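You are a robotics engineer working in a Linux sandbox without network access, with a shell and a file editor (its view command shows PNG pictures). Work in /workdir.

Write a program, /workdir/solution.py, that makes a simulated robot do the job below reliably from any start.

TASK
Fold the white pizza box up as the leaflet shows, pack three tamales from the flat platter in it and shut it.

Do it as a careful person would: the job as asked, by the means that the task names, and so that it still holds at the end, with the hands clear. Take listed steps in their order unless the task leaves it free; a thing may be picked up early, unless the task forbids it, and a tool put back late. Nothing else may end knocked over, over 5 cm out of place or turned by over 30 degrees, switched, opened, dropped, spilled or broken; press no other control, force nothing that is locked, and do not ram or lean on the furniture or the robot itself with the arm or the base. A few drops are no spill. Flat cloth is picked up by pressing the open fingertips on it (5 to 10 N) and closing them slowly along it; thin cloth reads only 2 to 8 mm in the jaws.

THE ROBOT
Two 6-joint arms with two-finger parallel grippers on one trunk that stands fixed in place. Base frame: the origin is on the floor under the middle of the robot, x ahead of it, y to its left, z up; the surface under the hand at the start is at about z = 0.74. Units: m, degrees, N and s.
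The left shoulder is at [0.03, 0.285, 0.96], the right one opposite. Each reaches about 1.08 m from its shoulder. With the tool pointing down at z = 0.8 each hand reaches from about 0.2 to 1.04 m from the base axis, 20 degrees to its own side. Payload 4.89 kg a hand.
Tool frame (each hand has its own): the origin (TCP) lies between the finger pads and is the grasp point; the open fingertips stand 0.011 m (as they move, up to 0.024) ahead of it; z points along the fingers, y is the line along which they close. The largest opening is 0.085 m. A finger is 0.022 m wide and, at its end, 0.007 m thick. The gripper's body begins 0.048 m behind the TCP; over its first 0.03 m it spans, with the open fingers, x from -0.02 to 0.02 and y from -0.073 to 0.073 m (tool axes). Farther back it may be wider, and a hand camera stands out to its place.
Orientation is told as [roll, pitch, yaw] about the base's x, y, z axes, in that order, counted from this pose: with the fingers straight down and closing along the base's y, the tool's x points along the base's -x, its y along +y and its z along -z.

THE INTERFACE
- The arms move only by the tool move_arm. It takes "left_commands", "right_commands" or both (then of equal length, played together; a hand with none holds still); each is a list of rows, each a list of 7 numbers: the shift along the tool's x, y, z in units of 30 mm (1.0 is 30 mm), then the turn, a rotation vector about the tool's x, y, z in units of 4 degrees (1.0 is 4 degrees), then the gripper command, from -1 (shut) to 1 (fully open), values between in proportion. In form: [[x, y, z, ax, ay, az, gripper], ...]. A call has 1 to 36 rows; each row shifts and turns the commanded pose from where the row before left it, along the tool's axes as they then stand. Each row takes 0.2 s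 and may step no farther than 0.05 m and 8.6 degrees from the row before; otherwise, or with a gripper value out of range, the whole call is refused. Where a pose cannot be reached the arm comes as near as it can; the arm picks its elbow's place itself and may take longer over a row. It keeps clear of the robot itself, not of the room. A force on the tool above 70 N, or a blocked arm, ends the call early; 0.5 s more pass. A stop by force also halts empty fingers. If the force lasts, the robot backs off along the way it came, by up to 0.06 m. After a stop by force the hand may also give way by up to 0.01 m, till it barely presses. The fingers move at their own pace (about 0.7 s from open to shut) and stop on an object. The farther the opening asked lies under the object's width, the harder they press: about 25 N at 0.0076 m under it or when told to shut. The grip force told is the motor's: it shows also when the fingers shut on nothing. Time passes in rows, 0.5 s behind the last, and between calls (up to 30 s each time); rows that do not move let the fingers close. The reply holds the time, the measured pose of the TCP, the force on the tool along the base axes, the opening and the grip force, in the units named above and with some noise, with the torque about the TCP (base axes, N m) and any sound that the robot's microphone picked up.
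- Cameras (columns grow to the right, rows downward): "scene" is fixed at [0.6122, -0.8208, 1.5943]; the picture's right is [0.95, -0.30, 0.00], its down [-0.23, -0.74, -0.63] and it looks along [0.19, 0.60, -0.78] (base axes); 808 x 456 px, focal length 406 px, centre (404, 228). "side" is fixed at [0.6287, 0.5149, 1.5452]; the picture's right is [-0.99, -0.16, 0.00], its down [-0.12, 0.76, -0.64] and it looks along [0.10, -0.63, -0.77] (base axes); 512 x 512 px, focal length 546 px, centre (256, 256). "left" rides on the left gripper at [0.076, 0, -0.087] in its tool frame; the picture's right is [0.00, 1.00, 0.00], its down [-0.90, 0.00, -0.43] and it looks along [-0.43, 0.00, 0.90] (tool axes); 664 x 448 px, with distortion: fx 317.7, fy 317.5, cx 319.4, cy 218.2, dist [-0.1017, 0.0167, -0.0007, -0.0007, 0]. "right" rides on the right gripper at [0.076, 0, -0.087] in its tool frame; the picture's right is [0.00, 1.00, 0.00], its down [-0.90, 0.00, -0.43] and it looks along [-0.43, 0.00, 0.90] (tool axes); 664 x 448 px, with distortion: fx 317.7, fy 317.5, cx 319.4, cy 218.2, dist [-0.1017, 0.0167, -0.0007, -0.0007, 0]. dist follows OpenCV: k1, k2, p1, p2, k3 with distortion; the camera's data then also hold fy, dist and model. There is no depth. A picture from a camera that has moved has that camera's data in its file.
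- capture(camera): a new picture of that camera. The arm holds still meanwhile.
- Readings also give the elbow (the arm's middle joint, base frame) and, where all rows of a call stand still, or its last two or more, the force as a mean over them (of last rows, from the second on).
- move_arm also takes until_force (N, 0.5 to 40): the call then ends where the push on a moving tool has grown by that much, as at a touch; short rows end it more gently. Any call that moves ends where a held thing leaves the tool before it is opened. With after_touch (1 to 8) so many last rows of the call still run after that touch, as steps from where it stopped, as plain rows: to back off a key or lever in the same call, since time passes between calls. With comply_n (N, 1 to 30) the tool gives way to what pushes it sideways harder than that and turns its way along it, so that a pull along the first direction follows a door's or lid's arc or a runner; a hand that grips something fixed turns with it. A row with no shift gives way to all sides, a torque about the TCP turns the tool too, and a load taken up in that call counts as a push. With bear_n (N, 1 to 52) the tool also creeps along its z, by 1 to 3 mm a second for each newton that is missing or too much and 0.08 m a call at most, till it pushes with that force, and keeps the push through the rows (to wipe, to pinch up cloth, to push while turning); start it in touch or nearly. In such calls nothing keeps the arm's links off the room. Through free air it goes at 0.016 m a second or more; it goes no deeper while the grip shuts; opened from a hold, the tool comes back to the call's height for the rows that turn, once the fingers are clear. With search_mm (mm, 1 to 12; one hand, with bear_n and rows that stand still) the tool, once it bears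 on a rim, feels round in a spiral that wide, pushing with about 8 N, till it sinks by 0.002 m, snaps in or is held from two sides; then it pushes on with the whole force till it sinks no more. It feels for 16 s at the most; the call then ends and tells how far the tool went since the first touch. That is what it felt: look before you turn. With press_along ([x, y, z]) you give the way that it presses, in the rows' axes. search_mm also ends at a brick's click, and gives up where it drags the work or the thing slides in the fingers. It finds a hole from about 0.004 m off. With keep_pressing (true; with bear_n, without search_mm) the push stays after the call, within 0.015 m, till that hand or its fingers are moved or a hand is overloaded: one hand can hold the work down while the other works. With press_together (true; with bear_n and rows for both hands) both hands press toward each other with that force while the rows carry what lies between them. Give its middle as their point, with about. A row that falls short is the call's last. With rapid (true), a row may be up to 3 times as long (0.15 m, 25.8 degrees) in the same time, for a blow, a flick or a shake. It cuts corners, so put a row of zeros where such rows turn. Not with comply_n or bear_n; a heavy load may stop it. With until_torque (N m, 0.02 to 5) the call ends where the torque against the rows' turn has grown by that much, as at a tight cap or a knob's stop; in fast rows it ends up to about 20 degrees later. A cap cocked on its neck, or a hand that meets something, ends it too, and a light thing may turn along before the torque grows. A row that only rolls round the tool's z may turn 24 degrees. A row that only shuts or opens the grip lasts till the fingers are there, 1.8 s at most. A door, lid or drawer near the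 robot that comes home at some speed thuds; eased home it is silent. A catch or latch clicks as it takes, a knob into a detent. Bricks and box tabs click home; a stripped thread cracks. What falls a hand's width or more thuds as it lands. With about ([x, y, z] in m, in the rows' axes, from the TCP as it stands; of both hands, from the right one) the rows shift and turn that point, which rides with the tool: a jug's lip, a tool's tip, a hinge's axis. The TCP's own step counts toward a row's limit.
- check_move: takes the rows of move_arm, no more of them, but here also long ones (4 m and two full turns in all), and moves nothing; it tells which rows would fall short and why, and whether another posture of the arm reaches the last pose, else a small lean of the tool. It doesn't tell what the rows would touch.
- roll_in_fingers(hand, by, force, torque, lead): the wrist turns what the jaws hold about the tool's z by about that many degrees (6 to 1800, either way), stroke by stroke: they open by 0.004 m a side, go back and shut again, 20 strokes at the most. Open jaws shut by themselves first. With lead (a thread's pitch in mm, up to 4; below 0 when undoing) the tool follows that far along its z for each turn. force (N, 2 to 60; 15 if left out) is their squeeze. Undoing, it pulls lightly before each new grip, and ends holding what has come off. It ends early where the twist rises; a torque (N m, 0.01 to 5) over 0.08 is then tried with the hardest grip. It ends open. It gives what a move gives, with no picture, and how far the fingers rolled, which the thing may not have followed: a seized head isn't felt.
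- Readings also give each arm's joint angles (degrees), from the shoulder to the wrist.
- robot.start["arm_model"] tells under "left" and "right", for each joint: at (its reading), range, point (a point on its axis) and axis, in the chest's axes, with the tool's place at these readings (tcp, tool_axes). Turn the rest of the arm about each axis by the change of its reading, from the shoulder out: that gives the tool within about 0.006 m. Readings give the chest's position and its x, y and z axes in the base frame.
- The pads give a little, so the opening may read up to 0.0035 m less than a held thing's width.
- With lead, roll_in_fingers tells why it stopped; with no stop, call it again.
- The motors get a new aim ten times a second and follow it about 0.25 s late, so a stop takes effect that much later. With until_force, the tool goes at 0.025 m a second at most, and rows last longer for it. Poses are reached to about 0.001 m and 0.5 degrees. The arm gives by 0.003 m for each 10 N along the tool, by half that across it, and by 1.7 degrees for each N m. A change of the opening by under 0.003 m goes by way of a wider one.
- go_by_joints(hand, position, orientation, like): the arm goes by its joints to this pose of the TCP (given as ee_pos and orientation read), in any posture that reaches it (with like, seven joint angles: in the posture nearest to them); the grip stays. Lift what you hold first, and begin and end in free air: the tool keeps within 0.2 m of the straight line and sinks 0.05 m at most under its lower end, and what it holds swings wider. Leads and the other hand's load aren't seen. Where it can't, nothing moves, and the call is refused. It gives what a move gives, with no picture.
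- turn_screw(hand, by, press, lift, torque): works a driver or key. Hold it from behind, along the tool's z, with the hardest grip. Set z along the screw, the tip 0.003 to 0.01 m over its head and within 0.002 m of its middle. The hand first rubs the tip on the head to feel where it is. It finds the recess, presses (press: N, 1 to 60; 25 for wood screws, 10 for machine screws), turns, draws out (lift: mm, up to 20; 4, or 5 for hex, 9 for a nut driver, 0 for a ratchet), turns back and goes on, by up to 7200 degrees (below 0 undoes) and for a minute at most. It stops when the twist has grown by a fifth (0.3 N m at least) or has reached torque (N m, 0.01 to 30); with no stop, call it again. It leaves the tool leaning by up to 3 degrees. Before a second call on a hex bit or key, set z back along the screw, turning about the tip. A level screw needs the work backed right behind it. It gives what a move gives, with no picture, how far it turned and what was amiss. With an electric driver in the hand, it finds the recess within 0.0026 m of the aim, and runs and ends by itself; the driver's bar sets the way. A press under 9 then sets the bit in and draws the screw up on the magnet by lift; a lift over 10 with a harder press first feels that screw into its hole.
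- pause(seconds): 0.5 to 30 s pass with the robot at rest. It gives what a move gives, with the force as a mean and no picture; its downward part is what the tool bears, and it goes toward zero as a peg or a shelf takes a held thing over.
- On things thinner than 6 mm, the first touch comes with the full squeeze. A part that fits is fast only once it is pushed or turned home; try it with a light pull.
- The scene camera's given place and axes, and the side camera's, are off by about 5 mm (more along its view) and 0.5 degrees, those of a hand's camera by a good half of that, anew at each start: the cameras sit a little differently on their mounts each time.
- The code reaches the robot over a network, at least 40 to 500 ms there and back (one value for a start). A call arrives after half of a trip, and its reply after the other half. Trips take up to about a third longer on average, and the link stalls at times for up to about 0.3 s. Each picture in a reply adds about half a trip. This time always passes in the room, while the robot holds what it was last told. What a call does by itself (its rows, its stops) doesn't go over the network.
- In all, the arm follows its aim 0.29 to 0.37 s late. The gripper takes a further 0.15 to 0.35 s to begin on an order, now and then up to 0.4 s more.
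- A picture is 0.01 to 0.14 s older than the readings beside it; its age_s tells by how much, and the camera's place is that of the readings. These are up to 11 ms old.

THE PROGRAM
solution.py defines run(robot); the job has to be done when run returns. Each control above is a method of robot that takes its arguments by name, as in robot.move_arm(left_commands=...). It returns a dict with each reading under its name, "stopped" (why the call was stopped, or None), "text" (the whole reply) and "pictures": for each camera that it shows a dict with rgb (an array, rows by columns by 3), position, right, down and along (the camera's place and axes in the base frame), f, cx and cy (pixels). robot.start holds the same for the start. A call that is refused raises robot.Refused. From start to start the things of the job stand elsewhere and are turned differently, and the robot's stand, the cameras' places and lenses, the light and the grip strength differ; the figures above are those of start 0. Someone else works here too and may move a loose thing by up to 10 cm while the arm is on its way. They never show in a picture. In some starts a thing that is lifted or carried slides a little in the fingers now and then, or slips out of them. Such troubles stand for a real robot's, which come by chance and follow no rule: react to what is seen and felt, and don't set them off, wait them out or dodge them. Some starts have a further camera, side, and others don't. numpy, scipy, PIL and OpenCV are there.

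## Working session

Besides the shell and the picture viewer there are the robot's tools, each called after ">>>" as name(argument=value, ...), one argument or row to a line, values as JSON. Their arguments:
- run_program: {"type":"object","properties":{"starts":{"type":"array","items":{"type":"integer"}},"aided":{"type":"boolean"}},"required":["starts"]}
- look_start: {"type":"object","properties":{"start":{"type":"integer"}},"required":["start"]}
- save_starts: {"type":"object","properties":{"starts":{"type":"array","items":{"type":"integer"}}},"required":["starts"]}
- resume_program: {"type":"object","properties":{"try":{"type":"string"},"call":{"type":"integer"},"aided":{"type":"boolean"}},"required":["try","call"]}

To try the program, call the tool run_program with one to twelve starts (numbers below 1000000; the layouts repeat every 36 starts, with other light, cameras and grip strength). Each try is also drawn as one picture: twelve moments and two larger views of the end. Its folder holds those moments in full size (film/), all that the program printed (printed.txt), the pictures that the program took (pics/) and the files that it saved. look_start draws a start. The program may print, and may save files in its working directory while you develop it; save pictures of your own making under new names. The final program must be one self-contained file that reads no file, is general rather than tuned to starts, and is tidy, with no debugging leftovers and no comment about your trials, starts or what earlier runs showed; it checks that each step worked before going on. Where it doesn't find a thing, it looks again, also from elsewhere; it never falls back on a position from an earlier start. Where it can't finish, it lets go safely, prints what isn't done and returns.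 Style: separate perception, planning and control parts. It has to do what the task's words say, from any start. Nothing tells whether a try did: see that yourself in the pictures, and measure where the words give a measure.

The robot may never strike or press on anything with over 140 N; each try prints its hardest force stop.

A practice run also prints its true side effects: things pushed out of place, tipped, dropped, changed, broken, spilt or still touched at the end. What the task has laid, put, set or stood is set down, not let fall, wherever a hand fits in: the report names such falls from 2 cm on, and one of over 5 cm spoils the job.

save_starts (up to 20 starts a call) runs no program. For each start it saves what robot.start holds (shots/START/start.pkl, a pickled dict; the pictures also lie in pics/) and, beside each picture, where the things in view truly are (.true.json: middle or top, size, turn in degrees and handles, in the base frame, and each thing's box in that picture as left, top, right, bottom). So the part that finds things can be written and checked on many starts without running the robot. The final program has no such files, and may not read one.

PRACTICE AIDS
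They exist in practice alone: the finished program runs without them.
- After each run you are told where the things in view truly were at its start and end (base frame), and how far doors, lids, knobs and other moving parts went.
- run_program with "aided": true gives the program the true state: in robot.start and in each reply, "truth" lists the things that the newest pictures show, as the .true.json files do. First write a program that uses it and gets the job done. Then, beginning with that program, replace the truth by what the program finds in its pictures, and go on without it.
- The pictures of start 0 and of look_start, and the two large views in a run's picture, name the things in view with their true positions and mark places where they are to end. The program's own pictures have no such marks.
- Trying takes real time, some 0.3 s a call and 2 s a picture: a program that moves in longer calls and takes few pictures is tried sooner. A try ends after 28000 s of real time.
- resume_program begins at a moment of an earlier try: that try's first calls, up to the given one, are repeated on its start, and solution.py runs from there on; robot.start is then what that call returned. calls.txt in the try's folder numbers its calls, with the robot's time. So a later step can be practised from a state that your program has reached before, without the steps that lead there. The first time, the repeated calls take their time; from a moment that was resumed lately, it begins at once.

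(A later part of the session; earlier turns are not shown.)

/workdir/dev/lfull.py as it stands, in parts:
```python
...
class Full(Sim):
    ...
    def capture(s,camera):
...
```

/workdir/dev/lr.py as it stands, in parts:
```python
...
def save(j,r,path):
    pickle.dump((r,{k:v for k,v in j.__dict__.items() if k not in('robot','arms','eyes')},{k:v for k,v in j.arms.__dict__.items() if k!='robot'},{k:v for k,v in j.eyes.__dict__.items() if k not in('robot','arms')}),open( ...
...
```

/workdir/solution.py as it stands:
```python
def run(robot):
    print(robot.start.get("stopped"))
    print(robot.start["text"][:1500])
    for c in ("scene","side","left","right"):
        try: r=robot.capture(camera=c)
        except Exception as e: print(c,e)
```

```bash
cd /workdir && ls runs/042_start2081/pics runs/042_start2081/film; python3 - <<'E'
from PIL import Image
import glob
fs=sorted(glob.glob('runs/042_start2081/pics/*.png'))[-4:]
ims=[Image.open(f).convert('RGB') for f in fs]; print(fs)
W=Image.new('RGB',(1480,970))
x=y=0
for i,im in enumerate(ims):
    W.paste(im,((i%2)*808,(i//2)*512))
W.save('/tmp/m.png')
E
cat src/a_geometry.py
```

```text
runs/042_start2081/film:
00_0s.png
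01_13s.png
02_27s.png
03_42s.png
04_54s.png
05_67s.png
06_81s.png
07_95s.png
08_110s.png
09_127s.png
10_143s.png
11_145s.png

runs/042_start2081/pics:
101_scene.json
101_scene.png
102_side.json
102_side.png
103_left.json
103_left.png
104_right.json
104_right.png
['runs/042_start2081/pics/101_scene.png', 'runs/042_start2081/pics/102_side.png', 'runs/042_start2081/pics/103_left.png', 'runs/042_start2081/pics/104_right.png']
"""Fold the pizza box, pack three tamales in it and shut it.

Parts: geometry, perception (hand cameras), planning (poses in the box's frame),
control (arm motion) and the job itself.  The box's frame is in mm: u across the
box, v from its front toward the lid, z up from the table.
"""
import re

import cv2
import numpy as np
from scipy.spatial.transform import Rotation

# ======================================================================== geometry

HANDS = ("left", "right")
OTHER = {"left": "right", "right": "left"}
TOOL_DOWN = np.diag([-1.0, 1.0, -1.0])
UP = np.array([0.0, 0.0, 1.0])
MAX_OPENING, HALF_FINGER, FINGER_THICK = 85.0, 11.0, 7.0
NOMINAL_HEIGHT = 0.74

CARD = 3.0
SIDE_HINGE, SIDE_WIDTH = 86.5, 53.2
END_HINGE, WALL = 91.6, 53.0
EAR_HINGE = 88.1
FRONT_LENGTH = 111.0
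LID_HINGE, LID_LENGTH = 144.6, 172.9
WING_HINGE, WING_WIDTH = 82.0, 45.5
FLAP_HINGE, FLAP_WIDTH = 317.5, 45.0
TAMALE = (120.0, 39.0, 23.0)


class Trouble(Exception):
    """A step did not go as planned."""


def sind(a):
    return np.sin(np.radians(a))


def cosd(a):
    return np.cos(np.radians(a))


def heading(a):
    return np.array([cosd(a), sind(a)])


def wrap(a):
    return (a + 180.0) % 360.0 - 180.0


def unit(v):
    v = np.asarray(v, float)
    return v / np.linalg.norm(v)


def turn(axis, degrees):
    return Rotation.from_rotvec(unit(axis) * np.radians(degrees)).as_matrix()


def tool_axes(z, x):
    z = unit(z)
    x = unit(x - z * (x @ z))
    return np.column_stack([x, np.cross(z, x), z])


def tip_ahead(opening):
    """How far the fingertips stand ahead of the TCP (m) at an opening in mm."""
    return np.sqrt(0.0575 ** 2 - (opening / 2000 - 0.0055) ** 2) - 0.0335


class Frame:
    """A level frame on the table, with coordinates in mm."""

    def __init__(self, origin, yaw):
        self.origin = np.array(origin, float)
        self.yaw = float(yaw)
        self.axes = turn(UP, yaw)

    def point(self, uvz):
        return self.origin + np.asarray(uvz, float) @ self.axes.T / 1000

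    def local(self, xyz):
        return (np.asarray(xyz, float) - self.origin) @ self.axes * 1000

    def hand(self, u, v, z, lean=(0, 0), camera=(1, 0), opening=0.0):
        """Pose (TCP, axes, opening) with the middle of the fingertips at u, v, z.

        The hand leans toward `lean` (degrees along u and v), its camera stands toward `camera`.
        """
        along = np.array([-np.tan(np.radians(lean[0])), -np.tan(np.radians(lean[1])), -1.0])
        axes = tool_axes(self.axes @ along, self.axes @ np.array([*camera, 0.0]))
        return self.point((u, v, z)) - axes[:, 2] * tip_ahead(opening), axes, opening

    def low_hand(self, u, v, z, lean=(0, 0), camera=(1, 0), opening=0.0):
        """Like hand, but with the lowest corner of the fingertips at height z."""
        tilt = np.abs(self.hand(u, v, z, lean, camera)[1][2])
        return self.hand(u, v, z + HALF_FINGER * tilt[0] + (FINGER_THICK + opening / 2) * tilt[1], lean, camera, opening)

    def toward(self, other, share, turn_share=None):
        """The frame that share of the way to another one."""
        return Frame(self.origin + (other.origin - self.origin) * share,
                     self.yaw + wrap(other.yaw - self.yaw) * (share if turn_share is None else turn_share))

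    def is_near(self, other, mm, degrees):
        return np.linalg.norm(self.local(other.origin)[:2]) < mm and abs(wrap(other.yaw - self.yaw)) < degrees
```

View /tmp/m.png

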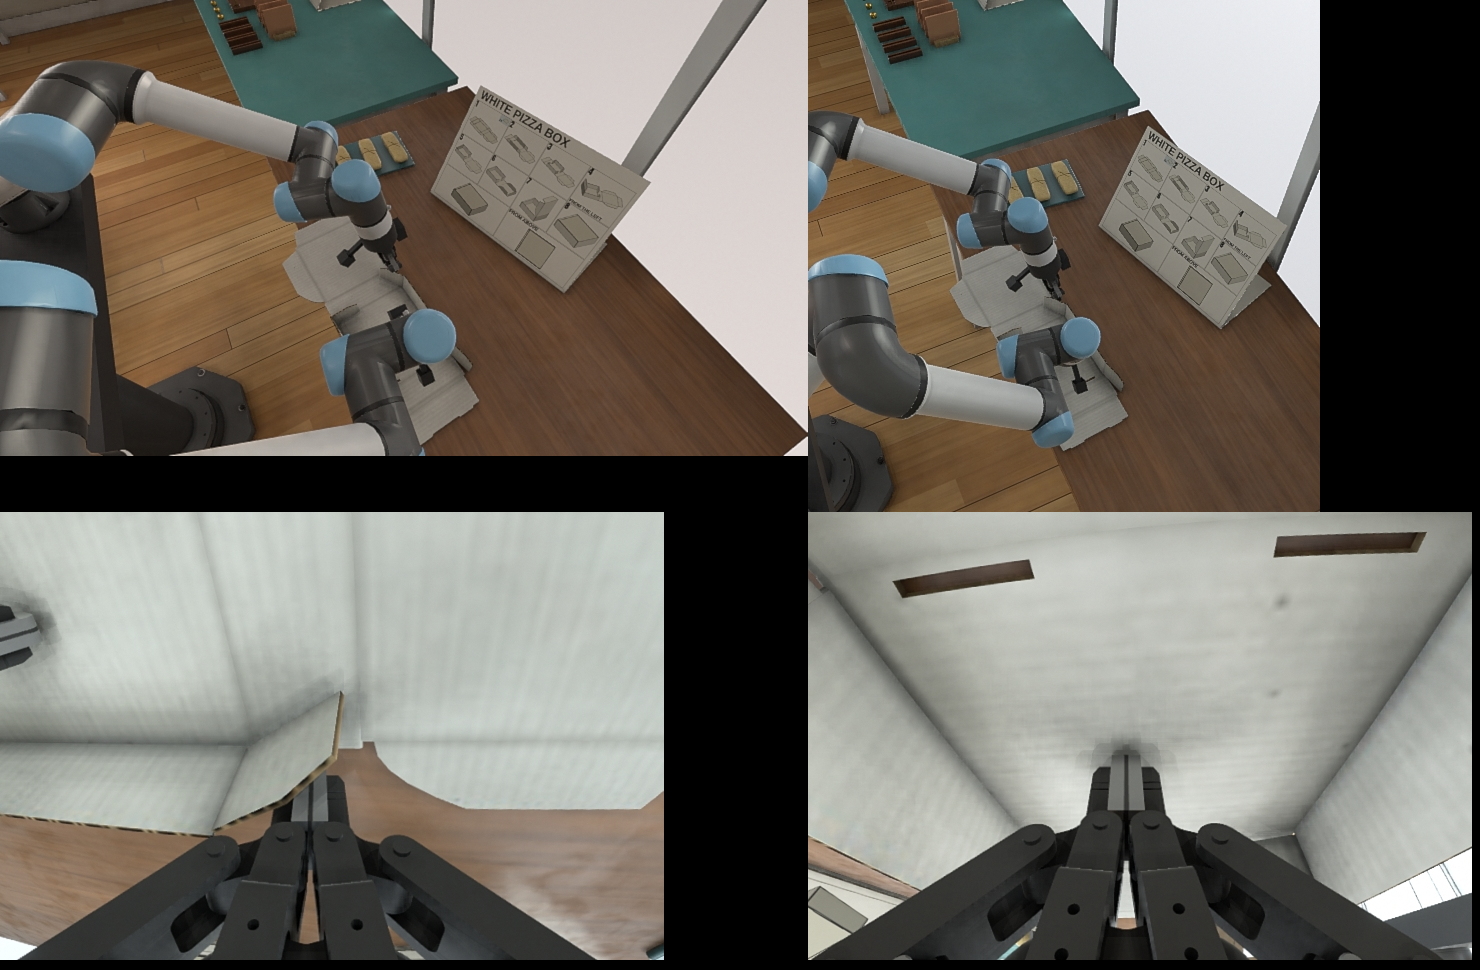

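>>> resume_program(
  try="040_start2081",
  call=78,
  aided=true,
)

```text
start 2081: the program ran to its end; ended at 143 s after 4 calls; force stops 0; side effects: tamale box is still touched; picture: runs/043_start2081/film.png
truly, at the start (base frame, m): white pizza box middle [0.753, -0.199, 0.741], turned 0.0 degrees; tamale middle [0.956, 0.241, 0.759], turned 88.0 degrees; white pizza box inside top [0.753, -0.197, 0.743], turned 0.0 degrees; tamale middle [0.881, 0.248, 0.759], turned 83.0 degrees; tamale middle [0.806, 0.256, 0.759], turned 89.0 degrees; white pizza box left side middle [0.64, -0.199, 0.741], turned to -0.0 degrees (shut 90.0, open 0.0); white pizza box left front ear middle [0.64, -0.316, 0.741], turned to -0.0 degrees (shut 90.0, open 0.0); white pizza box left back ear middle [0.641, -0.081, 0.741], turned to 0.0 degrees (shut 90.0, open 0.0); white pizza box lid flap middle [0.755, 0.141, 0.741], turned to 0.0 degrees (shut 90.0, open 0.0); white pizza box front wall middle [0.753, -0.317, 0.741], turned to -0.0 degrees (shut 90.0, open 0.0); white pizza box wall top middle [0.753, -0.347, 0.741], turned to -0.0 degrees (shut 90.0, open 0.0); flat platter middle [0.881, 0.248, 0.744], turned 85.0 degrees; white pizza box back wall middle [0.754, -0.081, 0.741], turned to -0.0 degrees (shut 90.0, open 0.0); white pizza box inner wall middle [0.753, -0.377, 0.741], turned to -0.0 degrees (shut 90.0, open 0.0); white pizza box left lid wing middle [0.652, 0.036, 0.741], turned to 0.0 degrees (shut 90.0, open 0.0); white pizza box lid middle [0.754, 0.032, 0.741], turned to 0.0 degrees (shut 90.0, open 0.0)
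truly, at the end (base frame, m): white pizza box middle [0.711, -0.237, 0.741], turned -1.0 degrees; tamale middle [0.956, 0.241, 0.759], turned 88.0 degrees; white pizza box inside top [0.712, -0.236, 0.743], turned -1.0 degrees; tamale middle [0.881, 0.248, 0.759], turned 83.0 degrees; white pizza box right back ear middle [0.808, -0.122, 0.767], turned to -11.5 degrees (shut 90.0, open 0.0); white pizza box right side middle [0.8, -0.239, 0.768], turned to 84.8 degrees (shut 90.0, open 0.0); white pizza box left side middle [0.622, -0.236, 0.768], turned to 84.4 degrees (shut 90.0, open 0.0); white pizza box front wall middle [0.709, -0.356, 0.742], turned to 0.0 degrees (shut 90.0, open 0.0); white pizza box wall top middle [0.709, -0.385, 0.742], turned to -0.0 degrees (shut 90.0, open 0.0); white pizza box left back ear middle [0.653, -0.149, 0.771], turned to 92.3 degrees (shut 90.0, open 0.0); white pizza box right lid wing middle [0.819, -0.004, 0.742], turned to 0.2 degrees (shut 90.0, open 0.0); white pizza box right front ear middle [0.804, -0.356, 0.767], turned to -11.5 degrees (shut 90.0, open 0.0); white pizza box left front ear middle [0.608, -0.35, 0.767], turned to -24.0 degrees (shut 90.0, open 0.0); white pizza box back wall middle [0.714, -0.119, 0.741], turned to 0.0 degrees (shut 90.0, open 0.0); white pizza box inner wall middle [0.708, -0.415, 0.742], turned to -0.0 degrees (shut 90.0, open 0.0); white pizza box lid middle [0.716, -0.006, 0.741], turned to -0.0 degrees (shut 90.0, open 0.0)
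truly, parts that move: white pizza box left side turns from 90 (shut) to 0 (open) degrees: -0 at the start, -0 to 153 on the way, 84.4 at the end; white pizza box left front ear turns from 90 (shut) to 0 (open) degrees: -0 at the start, -51.9 to -0 on the way, -24 at the end; white pizza box left back ear turns from 90 (shut) to 0 (open) degrees: 0 at the start, -51.9 to 159.6 on the way, 92.3 at the end; white pizza box lid flap turns from 90 (shut) to 0 (open) degrees: 0 at the start, 0 to 0 on the way, 0 at the end; white pizza box front wall turns from 90 (shut) to 0 (open) degrees: -0 at the start, -0 to 0.3 on the way, 0 at the end; white pizza box wall top turns from 90 (shut) to 0 (open) degrees: -0 at the start, -0 to -0 on the way, -0 at the end; white pizza box back wall turns from 90 (shut) to 0 (open) degrees: -0 at the start, -0 to 0.2 on the way, 0 at the end; white pizza box inner wall turns from 90 (shut) to 0 (open) degrees: -0 at the start, -0 to -0 on the way, -0 at the end
None
time_s: 142.7
left_ee_pos: [0.8437, -0.1216, 0.7866]
left_orientation: [-8.5, -8.7, 0.4]
left_ft_force: [0.8, 0.3, 0.0]
left_torque: [0.02, 0.01, 0.01]
left_opening: 0.0
left_grip_force: 18.0
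left_joint angles: [25.6, 74.5, 0.0, 25.9, 111.9, 86.1, 25.7]
left_elbow: [0.4264, 0.2369, 1.074]
right_ee_pos: [0.7111, -0.2629, 0.7688]
right_orientation: [-0.1, -23.8, 89.1]
right_ft_force: [-5.8, -3.0, 22.8]
right_torque: [-0.03, 0.15, 0.0]
right_opening: 0.0
right_grip_force: 11.4
right_joint angles: [-6.6, 40.3, 0.0, 97.4, 135.3, 66.3, -96.2]
right_elbow: [0.3335, -0.4441, 1.2822]
right joints allow a turn about the tool's z of: [270.0, -80.0]
chest position: [-0.0007, 0.0002, 0.96]
chest axes: [[1.0, 0.0, 0.0007], [0.0, 1.0, -0.0001], [-0.0007, 0.0001, 1.0]]
```

```bash
cd /workdir && awk '{n=substr($1,2)+0} n>=137 && n<=176' runs/041_start2081/moves.txt | sed -E 's/ \[\(.*$//; s/ \[\]$//; s/[SE][+-]+=[-0-9]+ ?//g' | cut -c1-190; grep -n "click" runs/041_start2081/log.txt | cut -c1-150; echo; awk '{n=substr($1,2)+0} n>=146 && n<=168' runs/041_start2229/moves.txt | sed -E 's/ \[\(.*$//; s/ \[\]$//; s/[SE][+-]+=[-0-9]+ ?//g' | cut -c1-190;  grep -n "click" runs/041_start2229/log.txt | cut -c1-150
```

```text
#137 268s L[714, -214, 773] F[0, -1, 0] o0.1 R[679, -334, 795] F[1, 0, 4] o45.5 712,-243,1 top=92 front=88 inner=48 
#138 273s L[714, -214, 773] F[0, 0, 0] o0.1 R[680, -334, 790] F[0, 0, 0] o19.7 712,-250,1 top=87 inner=76 front=89 back=2 
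#139 277s L[714, -214, 773] F[0, 0, 0] o0.1 R[679, -333, 790] F[0, 0, 0] o17.4 711,-248,1 top=82 inner=85 front=89 back=2 
#140 282s L[714, -214, 773] F[0, 0, 0] o0.1 R[679, -333, 790] F[0, 0, 1] o15.3 712,-247,1 top=75 inner=96 front=89 back=2 
#141 282s L[714, -214, 783] F[0, 1, 0] o0.1 R[679, -333, 790] F[-1, -1, 0] o15.3 712,-247,1 top=75 inner=96 front=89 back=2 
#142 284s L[756, -212, 854] F[0, 0, 0] o0.1 R[680, -333, 790] F[0, -1, 0] o14.9 712,-247,1 top=74 inner=97 front=89 back=2
#143 286s L[760, -313, 827] F[0, 1, 0] o0.1 R[679, -333, 790] F[0, 0, 0] o14.5 712,-247,1 top=74 inner=98 front=89 back=2
#144 288s L[761, -314, 815] F[-1, 2, 8] o0.1 R[679, -333, 788] F[-1, -1, -6] o14.5 711,-246,1 top=73 inner=99 front=89 
#145 290s L[760, -313, 813] F[-1, 4, 15] o0.1 R[678, -333, 786] F[-1, -2, -3] o14.5 711,-246,1 top=73 inner=100 front=89 
#146 291s L[760, -314, 812] F[-7, 7, 25] o0.1 R[678, -334, 785] F[-2, -3, -2] o14.2 711,-247,1 top=73 inner=100 front=89 
#147 293s L[760, -313, 812] F[-8, 8, 32] o0.1 R[678, -334, 784] F[-2, -2, 6] o14.2 712,-247,1 top=73 inner=100 front=89 
#148 294s L[758, -314, 825] F[0, -1, 0] o0.1 R[679, -334, 784] F[-2, -2, 7] o12.8 712,-246,1 top=70 inner=104 front=90 
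#149 297s L[755, -189, 868] F[0, 0, 0] o0.1 R[679, -334, 784] F[-2, -1, 7] o10.6 712,-246,1 top=70 inner=108 front=90 
#150 301s L[755, -189, 867] F[-1, -1, -1] o0.1 R[679, -334, 790] F[1, 0, -1] o10.5 712,-246,1 top=70 inner=108 front=90 back=2
#151 302s L[756, -189, 877] F[0, 1, 0] o0.1 R[679, -334, 790] F[0, 1, -1] o10.5 712,-246,1 top=70 inner=108 front=90 back=2
#152 304s L[757, -215, 853] F[0, 0, 2] o0.1 R[679, -334, 790] F[-1, 0, 0] o10.5 712,-246,1 top=70 inner=109 front=90 
#153 306s L[760, -315, 826] F[0, 0, 0] o0.1 R[679, -333, 790] F[0, 0, -1] o10.5 712,-245,1 top=70 inner=109 front=90 
#154 308s L[760, -312, 816] F[-1, 3, 12] o0.1 R[679, -333, 788] F[0, -1, -5] o10.5 711,-245,1 top=70 inner=109 front=90 
#155 310s L[759, -313, 815] F[-4, 6, 20] o0.1 R[679, -334, 786] F[0, -2, -3] o10.5 712,-245,0 top=70 inner=109 front=90 
#156 311s L[759, -314, 813] F[-9, 8, 28] o0.1 R[679, -334, 784] F[0, -3, -4] o10.5 713,-245,0 top=70 inner=109 front=90 back=-2
#157 313s L[760, -314, 813] F[-11, 8, 34] o0.1 R[679, -334, 784] F[-2, -5, 3] o10.5 713,-245,0 top=70 inner=109 front=90 back=-2
#158 314s L[758, -313, 824] F[0, 0, 1] o0.1 R[680, -333, 784] F[-1, -2, 6] o10.5 714,-245,-0 top=69 inner=109 front=90 
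#159 316s L[757, -188, 867] F[-1, 0, 0] o0.1 R[680, -333, 784] F[-1, -2, 5] o10.5 714,-245,-0 top=69 inner=109 front=90 
#160 321s L[757, -188, 867] F[0, 1, 0] o0.1 R[680, -334, 790] F[0, -1, 0] o9.9 713,-244,1 top=71 inner=109 front=90 
#161 322s L[756, -188, 876] F[0, 0, 0] o0.1 R[680, -334, 790] F[0, 0, 0] o9.9 713,-244,1 top=71 inner=109 front=90 
#162 323s L[756, -212, 852] F[0, -1, 0] o0.1 R[680, -333, 790] F[0, 0, 0] o9.9 713,-244,1 top=71 inner=109 front=90 
#163 325s L[760, -314, 824] F[0, 0, -1] o0.1 R[679, -333, 790] F[0, 0, 0] o9.4 712,-244,1 top=71 inner=109 front=90 
#164 327s L[759, -315, 826] F[-1, 0, -1] o0.1 R[679, -333, 790] F[-1, 0, 0] o9.4 712,-244,1 top=71 inner=109 front=90 
#165 329s L[759, -314, 816] F[1, 2, 7] o0.1 R[680, -333, 790] F[0, -1, -1] o9.4 712,-244,1 top=72 inner=108 front=90 
#166 331s L[760, -313, 814] F[-1, 3, 17] o0.1 R[679, -334, 789] F[3, -1, 4] o9.8 712,-244,1 top=80 inner=100 front=90 
#167 332s L[758, -314, 822] F[-1, 0, -1] o0.1 R[679, -333, 789] F[1, -1, 4] o9.8 712,-244,1 top=81 inner=100 front=90 
#168 335s L[758, -314, 822] F[0, 0, 0] o0.1 R[679, -333, 795] F[0, -1, 0] o14.5 712,-244,1 top=80 inner=99 front=90 
#169 338s L[759, -314, 812] F[-2, 4, 19] o0.1 R[679, -333, 796] F[0, -1, 0] o15.2 713,-245,1 top=82 inner=97 front=90 back=-2
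#170 339s L[758, -315, 825] F[-1, 0, 0] o0.1 R[679, -333, 795] F[0, 0, 0] o15.2 713,-247,1 top=82 inner=97 front=90 
#171 341s L[754, -190, 868] F[0, 0, 0] o0.1 R[679, -333, 795] F[0, 0, 0] o15.2 713,-246,1 top=82 inner=97 front=90 
#172 343s L[754, -190, 868] F[0, 0, 0] o0.1 R[679, -333, 795] F[-1, 0, 0] o9.6 713,-244,1 top=82 inner=98 front=90 
#173 349s L[713, 110, 913] F[1, 0, 0] o0.1 R[679, -322, 795] F[1, -1, 3] o9.6 714,-234,0 top=82 inner=98 front=90 
#174 351s L[713, 110, 914] F[0, 0, 0] o0.1 R[679, -321, 875] F[1, 0, -1] o36.9 714,-234,0 top=82 inner=97 front=90 
33:#166 331s {'heard': 'click, click'}

#146 275s L[634, -81, 790] F[0, 0, 0] o13.4 R[732, -97, 830] F[0, 0, 0] o0.0 666,-167,179 inner=103 front=89 top=71 back=3
#147 277s L[634, -80, 787] F[-2, 1, -4] o12.8 R[732, -98, 817] F[2, 0, 7] o0.0 666,-167,179 inner=104 top=71 front=90 
#148 278s L[634, -80, 786] F[1, 1, 1] o12.8 R[732, -99, 816] F[-6, -3, 18] o0.0 666,-167,179 inner=104 top=71 front=90 
#149 280s L[634, -80, 784] F[0, 2, 1] o12.8 R[732, -99, 815] F[-10, -5, 31] o0.0 667,-167,179 inner=104 top=71 front=90 
#150 281s L[634, -80, 782] F[-2, 3, 2] o12.8 R[732, -99, 814] F[-15, -6, 42] o0.0 668,-168,180 inner=104 top=71 front=90 
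#151 283s L[635, -81, 782] F[0, 0, 5] o11.6 R[733, -97, 830] F[0, 1, 0] o0.0 669,-169,180 inner=107 front=90 top=70 
#152 284s L[635, -81, 782] F[0, 2, 4] o11.5 R[730, -221, 871] F[0, -1, 1] o0.0 669,-169,180 inner=108 front=90 top=70 
#153 289s L[635, -81, 788] F[0, 0, 0] o9.5 R[730, -221, 870] F[0, 0, 0] o0.0 669,-169,179 top=70 inner=110 front=90 
#154 290s L[635, -81, 788] F[0, 0, 0] o9.4 R[730, -221, 881] F[0, 0, 0] o0.0 669,-169,179 top=70 inner=110 front=90 
#155 290s L[634, -81, 788] F[0, 0, -1] o9.4 R[730, -197, 857] F[0, 0, 0] o0.0 669,-169,179 top=70 inner=110 front=90 
#156 293s L[635, -81, 788] F[0, -1, 0] o9.4 R[733, -98, 830] F[0, 0, 0] o0.0 669,-169,179 top=70 inner=110 front=90 
#157 294s L[635, -81, 788] F[1, 0, 0] o9.4 R[731, -96, 829] F[-1, -1, 0] o0.0 669,-169,179 top=70 inner=110 front=90 
#158 298s L[635, -81, 788] F[2, 0, 0] o9.4 R[732, -96, 819] F[-1, 0, 10] o0.0 669,-170,179 top=72 inner=108 front=90 
#159 299s L[635, -81, 787] F[4, -1, 0] o9.6 R[732, -98, 816] F[-4, 0, 21] o0.0 669,-170,179 top=80 inner=100 front=90 
#160 301s L[634, -80, 786] F[-1, 1, 0] o9.6 R[730, -98, 824] F[0, -1, -1] o0.0 669,-170,179 top=80 inner=100 front=90 
#161 304s L[634, -80, 793] F[0, 0, 0] o14.7 R[730, -98, 824] F[0, 0, 0] o0.0 669,-169,179 top=80 inner=99 front=90 
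#162 306s L[633, -80, 794] F[0, 0, 0] o14.7 R[732, -97, 816] F[-3, -2, 27] o0.0 669,-169,179 top=90 inner=89 front=90 
#163 308s L[634, -80, 793] F[0, 0, 0] o14.7 R[731, -96, 830] F[0, 0, -1] o0.0 668,-168,179 top=91 inner=89 front=90 
#164 310s L[634, -80, 793] F[0, 0, -1] o14.7 R[726, -222, 873] F[0, 0, 0] o0.0 668,-168,179 top=91 inner=89 front=90 
#165 312s L[635, -80, 793] F[-1, 0, 1] o9.6 R[726, -222, 873] F[0, 0, 0] o0.0 669,-169,179 top=91 inner=90 front=90 
#166 317s L[631, 9, 793] F[-1, 0, 0] o9.6 R[665, -426, 914] F[0, 0, 0] o0.0 667,-79,-180 top=90 inner=90 front=90 
#167 319s L[630, 8, 871] F[-1, 1, 0] o36.7 R[665, -426, 914] F[0, 0, 0] o0.0 667,-79,180 top=89 inner=90 front=90 
34:#159 299s {'heard': 'click, click'}
```

```bash
cd /workdir && cp old/solution_039.py solution.py && python3 - <<'E'
import glob
for t in sorted(glob.glob('runs/03[49]_*')+glob.glob('runs/040_*')):
    L=[l.split() for l in open(t+'/calls.txt')]
    g=[];cur=0
    for l in L:
        if l[3]=='capture':
            if cur: g.append(cur); cur=0
        else: cur+=1
    print(t[5:],max(g),end='; ')
print()
E
grep -E "^#(7[0-9]|8[0-5]) " runs/041_start2081/moves.txt | cut -c1-170 | tail -9
python3 - <<'E'
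import glob,re
from PIL import Image, ImageDraw
t='/workdir/runs/040_start2229'
L=[l.split() for l in open(t+'/calls.txt')]
caps=[int(l[0]) for l in L if l[3]=='capture']
fs=sorted(glob.glob(t+'/pics/*.png'))
print(len(caps),len(fs),[f.split('/')[-1] for f in fs[:8]])
print([c for c in caps if 120<c<190]); print([f.split('/')[-1][:-4] for f in fs if 125<int(f.split('/')[-1][:3])<235])
E
```

```text
034_start1008 15; 034_start1045 25; 034_start1082 25; 034_start1119 28; 034_start1156 13; 034_start1193 26; 034_start1230 24; 034_start1267 14; 034_start1304 14; 034_start1341 35; 034_start1378 15; 034_start1415 15; 039_start1452 18; 039_start1489 15; 039_start1526 17; 039_start1563 17; 039_start1600 28; 039_start1637 18; 039_start1674 19; 039_start1711 16; 039_start1748 20; 039_start1785 17; 039_start1822 18; 039_start1859 16; 040_start1896 29; 040_start1933 17; 040_start1970 17; 040_start2007 19; 040_start2044 16; 040_start2081 28; 040_start2118 19; 040_start2155 16; 040_start2192 18; 040_start2229 18; 040_start2266 17; 040_start2303 27; 
#72 134s L[655, -114, 843] F[0, 0, 0] o0.1 R[710, -296, 846] F[1, 0, 1] o0.0 713,-238,-1 E-+=92 S-=86 S+=85 E+-=-12 E--=-25 [(956, 241, 759, 88.0, 0), (881, 248, 759, 83.
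#75 137s L[845, -121, 841] F[0, 0, 1] o0.1 R[711, -296, 845] F[0, 1, 0] o0.0 713,-238,-1 E++=-12 S-=86 S+=85 E+-=-12 E--=-25 E-+=92 [(956, 241, 759, 88.0, 0), (881, 248, 
#78 142s L[846, -122, 785] F[0, -1, -1] o0.1 R[712, -265, 776] F[0, 0, 0] o0.0 713,-238,-1 E++=-12 S-=86 S+=85 E-+=92 E+-=-12 E--=-25 [(956, 241, 759, 88.0, 0), (881, 248
#79 144s L[846, -122, 786] F[0, 0, 0] o0.1 R[713, -263, 769] F[-5, -2, 20] o0.0 713,-238,-1 E++=-12 S+=85 S-=86 E-+=92 E+-=-12 E--=-25 [(956, 241, 759, 88.0, 0), (881, 24
#80 145s L[846, -122, 786] F[0, 0, 0] o0.1 R[713, -263, 769] F[-5, -3, 21] o0.0 713,-238,-1 E++=-12 S+=85 S-=86 E-+=92 E+-=-12 E--=-25 [(956, 241, 759, 88.0, 0), (881, 24
#81 148s L[769, -181, 772] F[0, 0, 0] o0.1 R[712, -264, 769] F[-7, -4, 20] o0.0 709,-240,1 E++=164 S+=82 S-=86 E-+=92 E+-=-12 E--=-25 [(956, 241, 759, 88.0, 0), (881, 248
#82 153s L[769, -181, 772] F[-1, 0, -1] o0.1 R[712, -264, 769] F[-6, -4, 20] o0.0 710,-240,1 E++=164 S+=81 S-=86 E-+=92 E+-=-12 E--=-25 [(956, 241, 759, 88.0, 0), (881, 2
#83 155s L[772, -116, 843] F[1, 0, 1] o0.1 R[712, -264, 769] F[-6, -5, 18] o0.0 710,-240,1 E++=96 S+=81 S-=86 E-+=92 E+-=-12 E--=-25 [(956, 241, 759, 88.0, 0), (881, 248,
#84 156s L[772, -116, 843] F[0, 1, 0] o0.1 R[711, -295, 846] F[0, 0, 0] o0.0 710,-240,1 E++=96 S-=86 S+=81 E+-=-12 E--=-25 E-+=92 [(956, 241, 759, 88.0, 0), (881, 248, 75
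116 120 ['000_left.png', '000_right.png', '000_scene.png', '000_side.png', '002_left.png', '003_right.png', '006_left.png', '007_right.png']
[122, 123, 125, 126, 135, 136, 142, 143, 148, 149, 154, 155, 160, 161, 163, 164, 170, 171, 173, 174, 183, 184]
['134_left', '135_right', '137_left', '138_right', '149_left', '150_right', '152_left', '153_right', '164_left', '165_right', '172_left', '173_right', '179_left', '180_right', '186_left', '187_right', '192_left', '193_right', '196_left', '197_right', '203_left', '204_right', '207_left', '208_right', '218_left', '219_right']
```

```bash
cd /workdir && python3 - <<'E'
from PIL import Image, ImageDraw
t='/workdir/runs/040_start2229/pics/'
n=['152_left','164_left','172_left','179_left','186_left','196_left','207_left','218_left','153_right','165_right','187_right','197_right']
W=Image.new('RGB',(4*450,3*304))
for i,k in enumerate(n):
    im=Image.open(t+k+'.png').convert('RGB').resize((450,304)); ImageDraw.Draw(im).text((4,4),k,fill='yellow'); W.paste(im,((i%4)*450,(i//4)*304))
W.save('/tmp/m.png')
E
sed -n 118,186p runs/040_start2229/calls.txt | awk '{printf "%s:%s:%s ",$1,$2,substr($4,1,1)}'
```

```text
118:208.3:m 119:212.8:p 120:214.8:m 121:216.1:m 122:216.2:c 123:216.3:c 124:219.8:m 125:219.8:c 126:219.9:c 127:225.3:m 128:227.0:m 129:229.3:m 130:230.2:m 131:231.8:m 132:239.7:m 133:241.4:m 134:243.7:m 135:243.8:c 136:243.9:c 137:246.9:m 138:248.6:m 139:256.5:m 140:258.2:m 141:259.6:m 142:259.7:c 143:259.8:c 144:262.7:m 145:270.6:m 146:272.3:m 147:273.8:m 148:273.8:c 149:273.9:c 150:276.9:m 151:284.8:m 152:286.4:m 153:287.9:m 154:288.0:c 155:288.1:c 156:290.4:m 157:292.3:m 158:295.4:m 159:298.5:m 160:298.6:c 161:298.7:c 162:301.9:m 163:302.0:c 164:302.1:c 165:306.7:m 166:308.5:m 167:310.4:m 168:312.7:m 169:316.6:m 170:316.9:c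 171:317.0:c 172:321.1:m 173:321.1:c 174:321.2:c 175:325.7:m 176:327.4:m 177:329.7:m 178:330.6:m 179:334.9:m 180:339.1:m 181:340.4:m 182:347.3:m 183:347.3:c 184:347.4:c 185:349.1:m 186:353.4:m 
```

View /tmp/m.png

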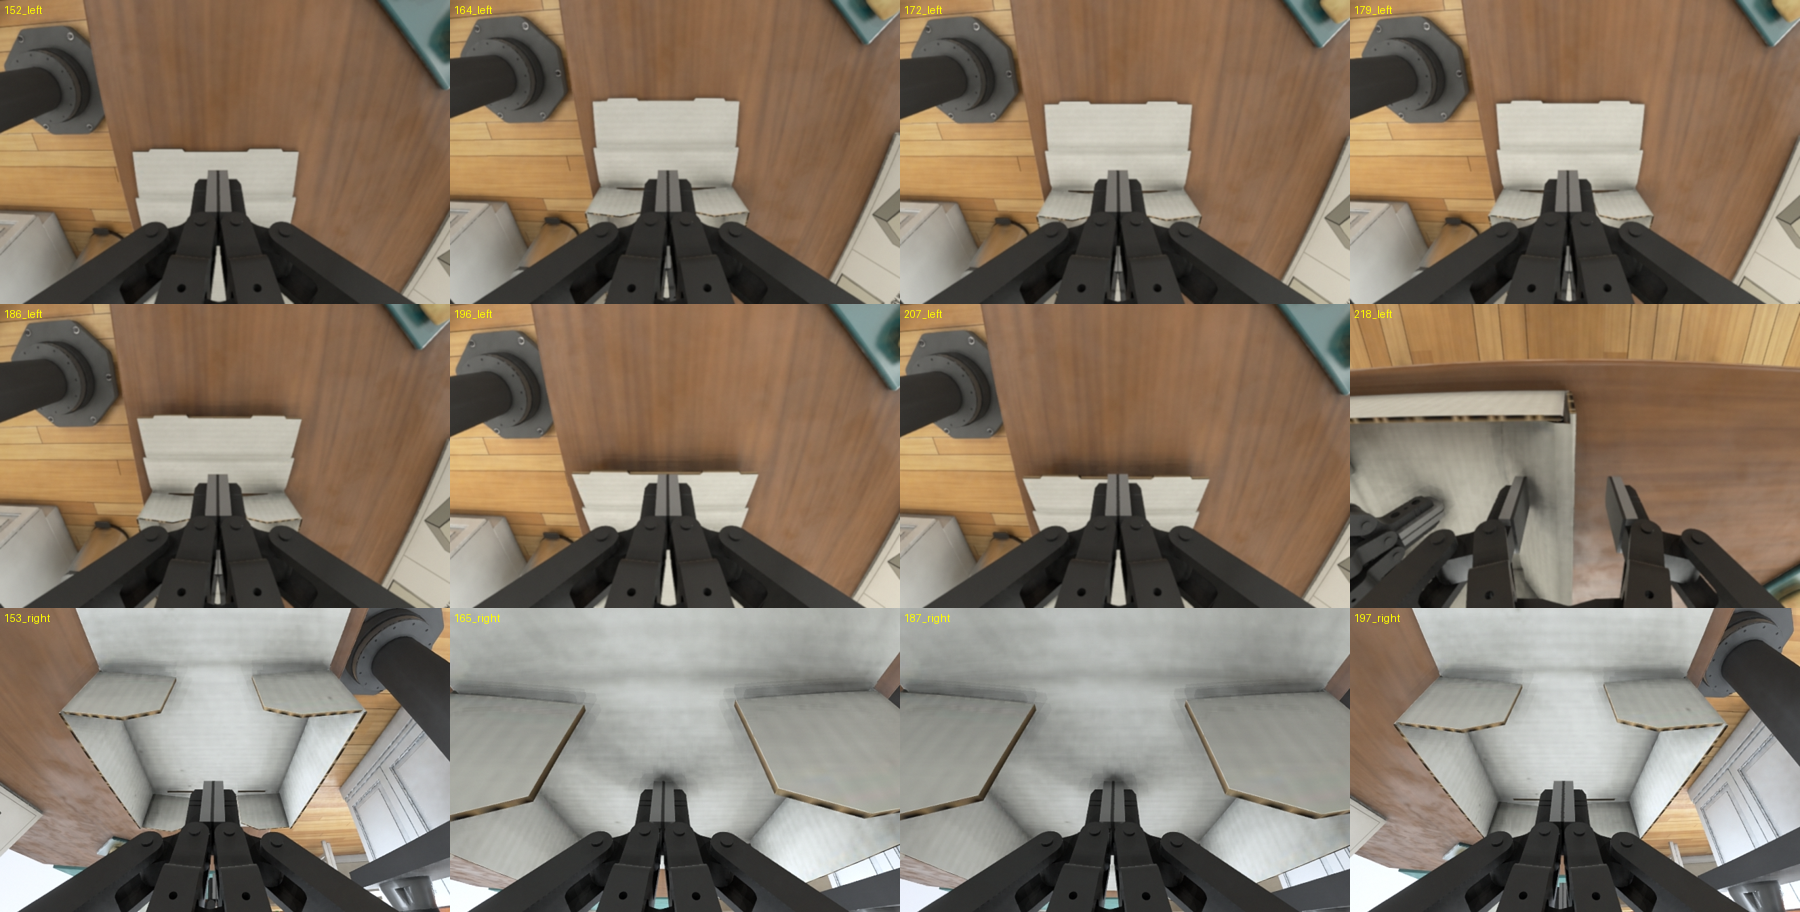

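```bash
cd /workdir && cat > solution.py <<'E'
def run(robot):
    s=robot.start
    print(s.get("stopped"))
    for h in ("left","right"): print(h,s[h+"_ee_pos"],s[h+"_ft_force"],s[h+"_orientation"])
    for c in ("left","right"):
        r=robot.capture(camera=c)
        print([(t['name'][16:],t['centre'],t.get('now')) for t in r['truth'] if t['name'][16:] in ('','front wall','inner wall','wall top')])
E
cat runs/041_start2229/log.txt | sed -n '1,7p;30,35p' | cut -c1-220; awk '{n=substr($1,2)+0} n>=121 && n<=141' runs/041_start2229/moves.txt | sed -E 's/ \[\(.*$//; s/ \[\]$//; s/[SE][+-]+=[-0-9]+ ?//g' | cut -c1-190
```

```text
#1 2s == finding the box
#3 2s look 742,-155,-179 err[-1.4, 0.4, -0.2] n373 s0.69 d0.3 
#3 2s cal [ 0.2  0.3  0.  -0. ] None [[-1.4, 0.6, 2.8, -0.2, 0.1, 0.0], [1.4, -1.5, 0.2, -0.0, -0.1, -0.2]]
#6 6s cal [-0.  -0.7  0.  -0. ] 0.5660000000000002 [[-0.8, -0.4, 2.9, -0.3, 0.1, 0.0], [2.5, -0.8, 0.2, 0.1, -0.1, -0.2]]
#9 9s cal [-0.1 -0.7  0.   0. ] 0.5660000000000002 [[-1.3, -0.2, 2.6, -0.3, 0.1, 0.0], [2.4, -1.8, 0.2, -0.1, -0.1, -0.2]]
#11 14s {'stopped': "stopped in row 13 (right hand): the force on the tool changed by as much as was asked; the commanded pose now lies on the row's line, as far along as the tool got", 'stopped in row 13 (ri
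#14 16s cal [-0.1 -0.8  0.2  0. ] 0.5660000000000002 [[-1.3, -0.3, 2.4, -0.3, 0.2, 0.0], [2.3, -1.6, -0.0, -0.1, -0.1, -0.3]]
#120 210s == locking the front wall
#123 214s look 666,-169,179 err[-0.1, -0.4, 0.1] n210 s0.91 d0.3 
#133 237s look 667,-170,179 err[-0.2, 0.0, -0.0] n132 s0.81 d0.7 front=14(10) top=0(7)
#139 254s look 667,-170,179 err[-0.2, -0.0, -0.0] n108 s0.76 d1.6 top=90(97) inner=28(43)
#159 299s {'heard': 'click, click'}
#169 319s look 666,-78,-180 err[0.4, -0.6, 0.2] n270 s0.87 d0.4 front=89(90) top=92(89) inner=88(90)
#121 214s L[669, 52, 843] F[-1, 0, 0] o0.0 R[664, -228, 847] F[0, 0, 0] o0.0 666,-170,179 
#124 219s L[669, 52, 776] F[0, 0, 0] o0.0 R[666, -197, 777] F[0, 0, 0] o0.0 666,-170,179 
#125 222s L[669, 52, 776] F[0, -1, 0] o0.0 R[665, -196, 769] F[-5, -3, 22] o0.0 666,-170,179 
#126 222s L[668, 52, 776] F[0, 0, 1] o0.0 R[665, -196, 769] F[-6, -2, 26] o0.0 666,-170,179 
#127 224s L[668, 51, 776] F[0, 0, 0] o0.0 R[665, -196, 769] F[-5, -2, 27] o0.0 666,-170,179 
#128 226s L[669, 53, 776] F[0, 0, 0] o0.0 R[665, -196, 769] F[-6, -3, 27] o0.0 666,-170,179 
#129 234s L[669, 11, 836] F[1, 5, 2] o0.0 R[666, -196, 769] F[-5, -3, 26] o0.0 666,-170,179 inner=14 top=23 front=25 
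#130 236s L[669, -3, 848] F[-1, 2, 0] o0.0 R[666, -196, 769] F[-4, -2, 26] o0.0 666,-170,179 inner=12 top=23 front=36 
#131 237s L[670, 15, 890] F[-1, 1, 0] o0.0 R[666, -196, 769] F[-5, -2, 26] o0.0 666,-170,179 top=7 front=10
#134 241s L[636, 66, 768] F[0, 0, -1] o0.0 R[666, -196, 769] F[-4, -4, 27] o0.0 666,-170,179 top=7 front=10 
#135 246s L[633, -46, 862] F[0, 1, 2] o44.8 R[666, -196, 769] F[-4, -3, 24] o0.0 667,-170,179 inner=5 top=14 front=83 
#136 248s L[634, -45, 866] F[0, 1, 0] o44.8 R[666, -196, 769] F[-4, -3, 26] o0.0 667,-170,179 inner=4 top=14 front=83 
#137 254s L[634, -77, 796] F[1, -1, 6] o46.1 R[666, -196, 769] F[-3, -2, 26] o0.0 667,-170,179 top=97 front=88 inner=43 
#140 257s L[634, -77, 794] F[1, -2, 5] o45.4 R[664, -196, 773] F[-1, 0, 0] o0.0 667,-170,179 top=97 front=88 inner=45 
#141 262s L[634, -79, 789] F[0, -1, -1] o18.9 R[664, -196, 773] F[0, 0, 0] o0.0 667,-163,179 inner=81 top=84 front=89 back=2 
```

>>> resume_program(
  try="040_start2229",
  call=131,
  aided=true,
)

```text
start 2229: the program ran to its end; ended at 233 s after 2 calls; force stops 0; side effects: tamale box is still touched; picture: runs/044_start2229/film.png
truly, at the start (base frame, m): white pizza box middle [0.74, -0.155, 0.741], turned -178.0 degrees; tamale middle [0.783, 0.27, 0.759], turned -125.0 degrees; white pizza box inside top [0.74, -0.157, 0.743], turned -178.0 degrees; tamale middle [0.901, 0.178, 0.759], turned -124.0 degrees; tamale middle [0.842, 0.224, 0.759], turned -130.0 degrees; white pizza box right side middle [0.627, -0.158, 0.741], turned to 0.0 degrees (shut 90.0, open 0.0); white pizza box right back ear middle [0.631, -0.276, 0.741], turned to 0.0 degrees (shut 90.0, open 0.0); white pizza box right front ear middle [0.624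, -0.041, 0.741], turned to -0.0 degrees (shut 90.0, open 0.0); white pizza box right lid wing middle [0.644, -0.392, 0.741], turned to 0.0 degrees (shut 90.0, open 0.0); white pizza box back wall middle [0.743, -0.273, 0.741], turned to -0.0 degrees (shut 90.0, open 0.0); flat platter middle [0.842, 0.224, 0.744], turned -128.0 degrees; white pizza box front wall middle [0.737, -0.037, 0.741], turned to -0.0 degrees (shut 90.0, open 0.0); white pizza box wall top middle [0.737, -0.007, 0.741], turned to -0.0 degrees (shut 90.0, open 0.0); white pizza box lid middle [0.746, -0.386, 0.741], turned to 0.0 degrees (shut 90.0, open 0.0); white pizza box inner wall middle [0.736, 0.022, 0.741], turned to -0.0 degrees (shut 90.0, open 0.0); white pizza box left side middle [0.854, -0.152, 0.741], turned to 0.0 degrees (shut 90.0, open 0.0)
truly, at the end (base frame, m): white pizza box middle [0.668, -0.167, 0.741], turned 179.0 degrees; tamale middle [0.783, 0.27, 0.759], turned -125.0 degrees; white pizza box inside top [0.668, -0.168, 0.743], turned 179.0 degrees; tamale middle [0.901, 0.178, 0.759], turned -124.0 degrees; tamale middle [0.842, 0.224, 0.759], turned -130.0 degrees; white pizza box inner wall middle [0.67, 0.011, 0.742], turned to -0.0 degrees (shut 90.0, open 0.0); white pizza box wall top middle [0.67, -0.018, 0.742], turned to -0.0 degrees (shut 90.0, open 0.0); white pizza box right back ear middle [0.608, -0.252, 0.77], turned to 93.2 degrees (shut 90.0, open 0.0); white pizza box left back ear middle [0.728, -0.255, 0.771], turned to 90.8 degrees (shut 90.0, open 0.0); white pizza box right side middle [0.58, -0.166, 0.768], turned to 85.6 degrees (shut 90.0, open 0.0); white pizza box left side middle [0.758, -0.168, 0.768], turned to 82.8 degrees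 (shut 90.0, open 0.0); white pizza box back wall middle [0.667, -0.285, 0.741], turned to 0.1 degrees (shut 90.0, open 0.0); white pizza box front wall middle [0.67, -0.048, 0.742], turned to 0.0 degrees (shut 90.0, open 0.0); white pizza box right front ear middle [0.61, -0.08, 0.77], turned to 94.6 degrees (shut 90.0, open 0.0); white pizza box left front ear middle [0.73, -0.079, 0.771], turned to 89.3 degrees (shut 90.0, open 0.0); white pizza box lid middle [0.666, -0.398, 0.742], turned to -0.1 degrees (shut 90.0, open 0.0)
truly, parts that move: white pizza box right side turns from 90 (shut) to 0 (open) degrees: 0 at the start, 0 to 153.9 on the way, 85.6 at the end; white pizza box right back ear turns from 90 (shut) to 0 (open) degrees: 0 at the start, -55.4 to 161.1 on the way, 93.2 at the end; white pizza box right front ear turns from 90 (shut) to 0 (open) degrees: -0 at the start, -55.4 to 163.6 on the way, 94.6 at the end; white pizza box right lid wing turns from 90 (shut) to 0 (open) degrees: 0 at the start, 0 to 0.5 on the way, 0.5 at the end; white pizza box back wall turns from 90 (shut) to 0 (open) degrees: -0 at the start, -0 to 0.1 on the way, 0.1 at the end; white pizza box front wall turns from 90 (shut) to 0 (open) degrees: -0 at the start, -0 to -0 on the way, 0 at the end; white pizza box wall top turns from 90 (shut) to 0 (open) degrees: -0 at the start, -0 to -0 on the way, -0 at the end; white pizza box lid turns from 90 (shut) to 0 (open) degrees: 0 at the start, -0.1 to 0 on the way, -0.1 at the end
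None
left [0.6692, 0.0535, 0.7764] [0.4, -0.2, 0.4] [0.3, 0.1, -90.4]
right [0.6678, -0.1938, 0.7685] [-8.5, -1.8, 24.7] [0.4, -24.1, 89.3]
[('', [0.668, -0.167, 0.741], None), ('', [0.783, 0.27, 0.759], None), ('', [0.901, 0.178, 0.759], None), ('', [0.842, 0.224, 0.759], None), ('inner wall', [0.67, 0.011, 0.742], -0.0), ('wall top', [0.67, -0.018, 0.742], -0.0), ('front wall', [0.67, -0.048, 0.742], 0.0)]
[('', [0.668, -0.167, 0.741], None), ('', [0.783, 0.27, 0.759], None), ('', [0.901, 0.178, 0.759], None), ('', [0.842, 0.224, 0.759], None), ('inner wall', [0.67, 0.011, 0.742], -0.0), ('wall top', [0.67, -0.018, 0.742], -0.0), ('front wall', [0.67, -0.048, 0.742], 0.0)]
```

>>> resume_program(
  try="040_start2229",
  call=165,
  aided=true,
)

```text
start 2229: the program ran to its end; ended at 308 s after 2 calls; force stops 0; side effects: tamale box is still touched; picture: runs/045_start2229/film.png
truly, at the start (base frame, m): white pizza box middle [0.74, -0.155, 0.741], turned -178.0 degrees; tamale middle [0.783, 0.27, 0.759], turned -125.0 degrees; white pizza box inside top [0.74, -0.157, 0.743], turned -178.0 degrees; tamale middle [0.901, 0.178, 0.759], turned -124.0 degrees; tamale middle [0.842, 0.224, 0.759], turned -130.0 degrees; white pizza box right side middle [0.627, -0.158, 0.741], turned to 0.0 degrees (shut 90.0, open 0.0); white pizza box right back ear middle [0.631, -0.276, 0.741], turned to 0.0 degrees (shut 90.0, open 0.0); white pizza box right front ear middle [0.624, -0.041, 0.741], turned to -0.0 degrees (shut 90.0, open 0.0); white pizza box right lid wing middle [0.644, -0.392, 0.741], turned to 0.0 degrees (shut 90.0, open 0.0); white pizza box back wall middle [0.743, -0.273, 0.741], turned to -0.0 degrees (shut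 90.0, open 0.0); flat platter middle [0.842, 0.224, 0.744], turned -128.0 degrees; white pizza box front wall middle [0.737, -0.037, 0.741], turned to -0.0 degrees (shut 90.0, open 0.0); white pizza box wall top middle [0.737, -0.007, 0.741], turned to -0.0 degrees (shut 90.0, open 0.0); white pizza box lid middle [0.746, -0.386, 0.741], turned to 0.0 degrees (shut 90.0, open 0.0); white pizza box inner wall middle [0.736, 0.022, 0.741], turned to -0.0 degrees (shut 90.0, open 0.0); white pizza box left side middle [0.854, -0.152, 0.741], turned to 0.0 degrees (shut 90.0, open 0.0)
truly, at the end (base frame, m): white pizza box middle [0.67, -0.168, 0.741], turned 180.0 degrees; tamale middle [0.783, 0.27, 0.759], turned -125.0 degrees; white pizza box inside top [0.67, -0.17, 0.743], turned 180.0 degrees; tamale middle [0.901, 0.178, 0.759], turned -124.0 degrees; tamale middle [0.842, 0.224, 0.759], turned -130.0 degrees; white pizza box inner wall middle [0.671, 0.004, 0.771], turned to 0.4 degrees (shut 90.0, open 0.0); white pizza box right back ear middle [0.61, -0.254, 0.77], turned to 93.2 degrees (shut 90.0, open 0.0); white pizza box left back ear middle [0.73, -0.257, 0.771], turned to 90.7 degrees (shut 90.0, open 0.0); white pizza box right side middle [0.581, -0.168, 0.768], turned to 85.5 degrees (shut 90.0, open 0.0); white pizza box wall top middle [0.671, -0.023, 0.758], turned to 7.8 degrees (shut 90.0, open 0.0); white pizza box left side middle [0.76, -0.169, 0.768], turned to 82.7 degrees (shut 90.0, open 0.0); white pizza box back wall middle [0.669, -0.287, 0.742], turned to 0.0 degrees (shut 90.0, open 0.0); white pizza box front wall middle [0.671, -0.051, 0.749], turned to 16.7 degrees (shut 90.0, open 0.0); white pizza box right front ear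 middle [0.611, -0.082, 0.77], turned to 94.5 degrees (shut 90.0, open 0.0); white pizza box left front ear middle [0.731, -0.08, 0.772], turned to 89.2 degrees (shut 90.0, open 0.0); white pizza box lid middle [0.668, -0.4, 0.742], turned to -0.0 degrees (shut 90.0, open 0.0)
truly, parts that move: white pizza box right side turns from 90 (shut) to 0 (open) degrees: 0 at the start, 0 to 85.6 on the way, 85.5 at the end; white pizza box right back ear turns from 90 (shut) to 0 (open) degrees: 0 at the start, 0 to 93.2 on the way, 93.2 at the end; white pizza box right front ear turns from 90 (shut) to 0 (open) degrees: -0 at the start, -0 to 94.6 on the way, 94.5 at the end; white pizza box right lid wing turns from 90 (shut) to 0 (open) degrees: 0 at the start, 0 to 0.4 on the way, 0.4 at the end; white pizza box back wall turns from 90 (shut) to 0 (open) degrees: -0 at the start, -0 to 0.1 on the way, 0 at the end; white pizza box front wall turns from 90 (shut) to 0 (open) degrees: -0 at the start, -0 to 44.8 on the way, 16.7 at the end; white pizza box wall top turns from 90 (shut) to 0 (open) degrees: -0 at the start, -0.6 to 23.2 on the way, 7.8 at the end; white pizza box lid turns from 90 (shut) to 0 (open) degrees: 0 at the start, -0.1 to 0 on the way, -0 at the end
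stopped in row 12 (right hand): the force on the tool changed by as much as was asked; the commanded pose now lies on the row's line, as far along as the tool got
left [0.6718, 0.0513, 0.8155] [0.4, -0.2, 0.4] [0.2, -0.1, -90.3]
right [0.6674, -0.1945, 0.7691] [-0.4, 0.1, 1.2] [0.3, -23.8, 89.6]
[('', [0.67, -0.168, 0.741], None), ('', [0.783, 0.27, 0.759], None), ('', [0.901, 0.178, 0.759], None), ('', [0.842, 0.224, 0.759], None), ('inner wall', [0.671, 0.004, 0.771], 0.4), ('wall top', [0.671, -0.023, 0.758], 7.8), ('front wall', [0.671, -0.051, 0.749], 16.7)]
[('', [0.67, -0.168, 0.741], None), ('', [0.783, 0.27, 0.759], None), ('', [0.901, 0.178, 0.759], None), ('', [0.842, 0.224, 0.759], None), ('inner wall', [0.671, 0.004, 0.771], 0.4), ('wall top', [0.671, -0.023, 0.758], 7.8), ('front wall', [0.671, -0.051, 0.749], 16.7)]
```

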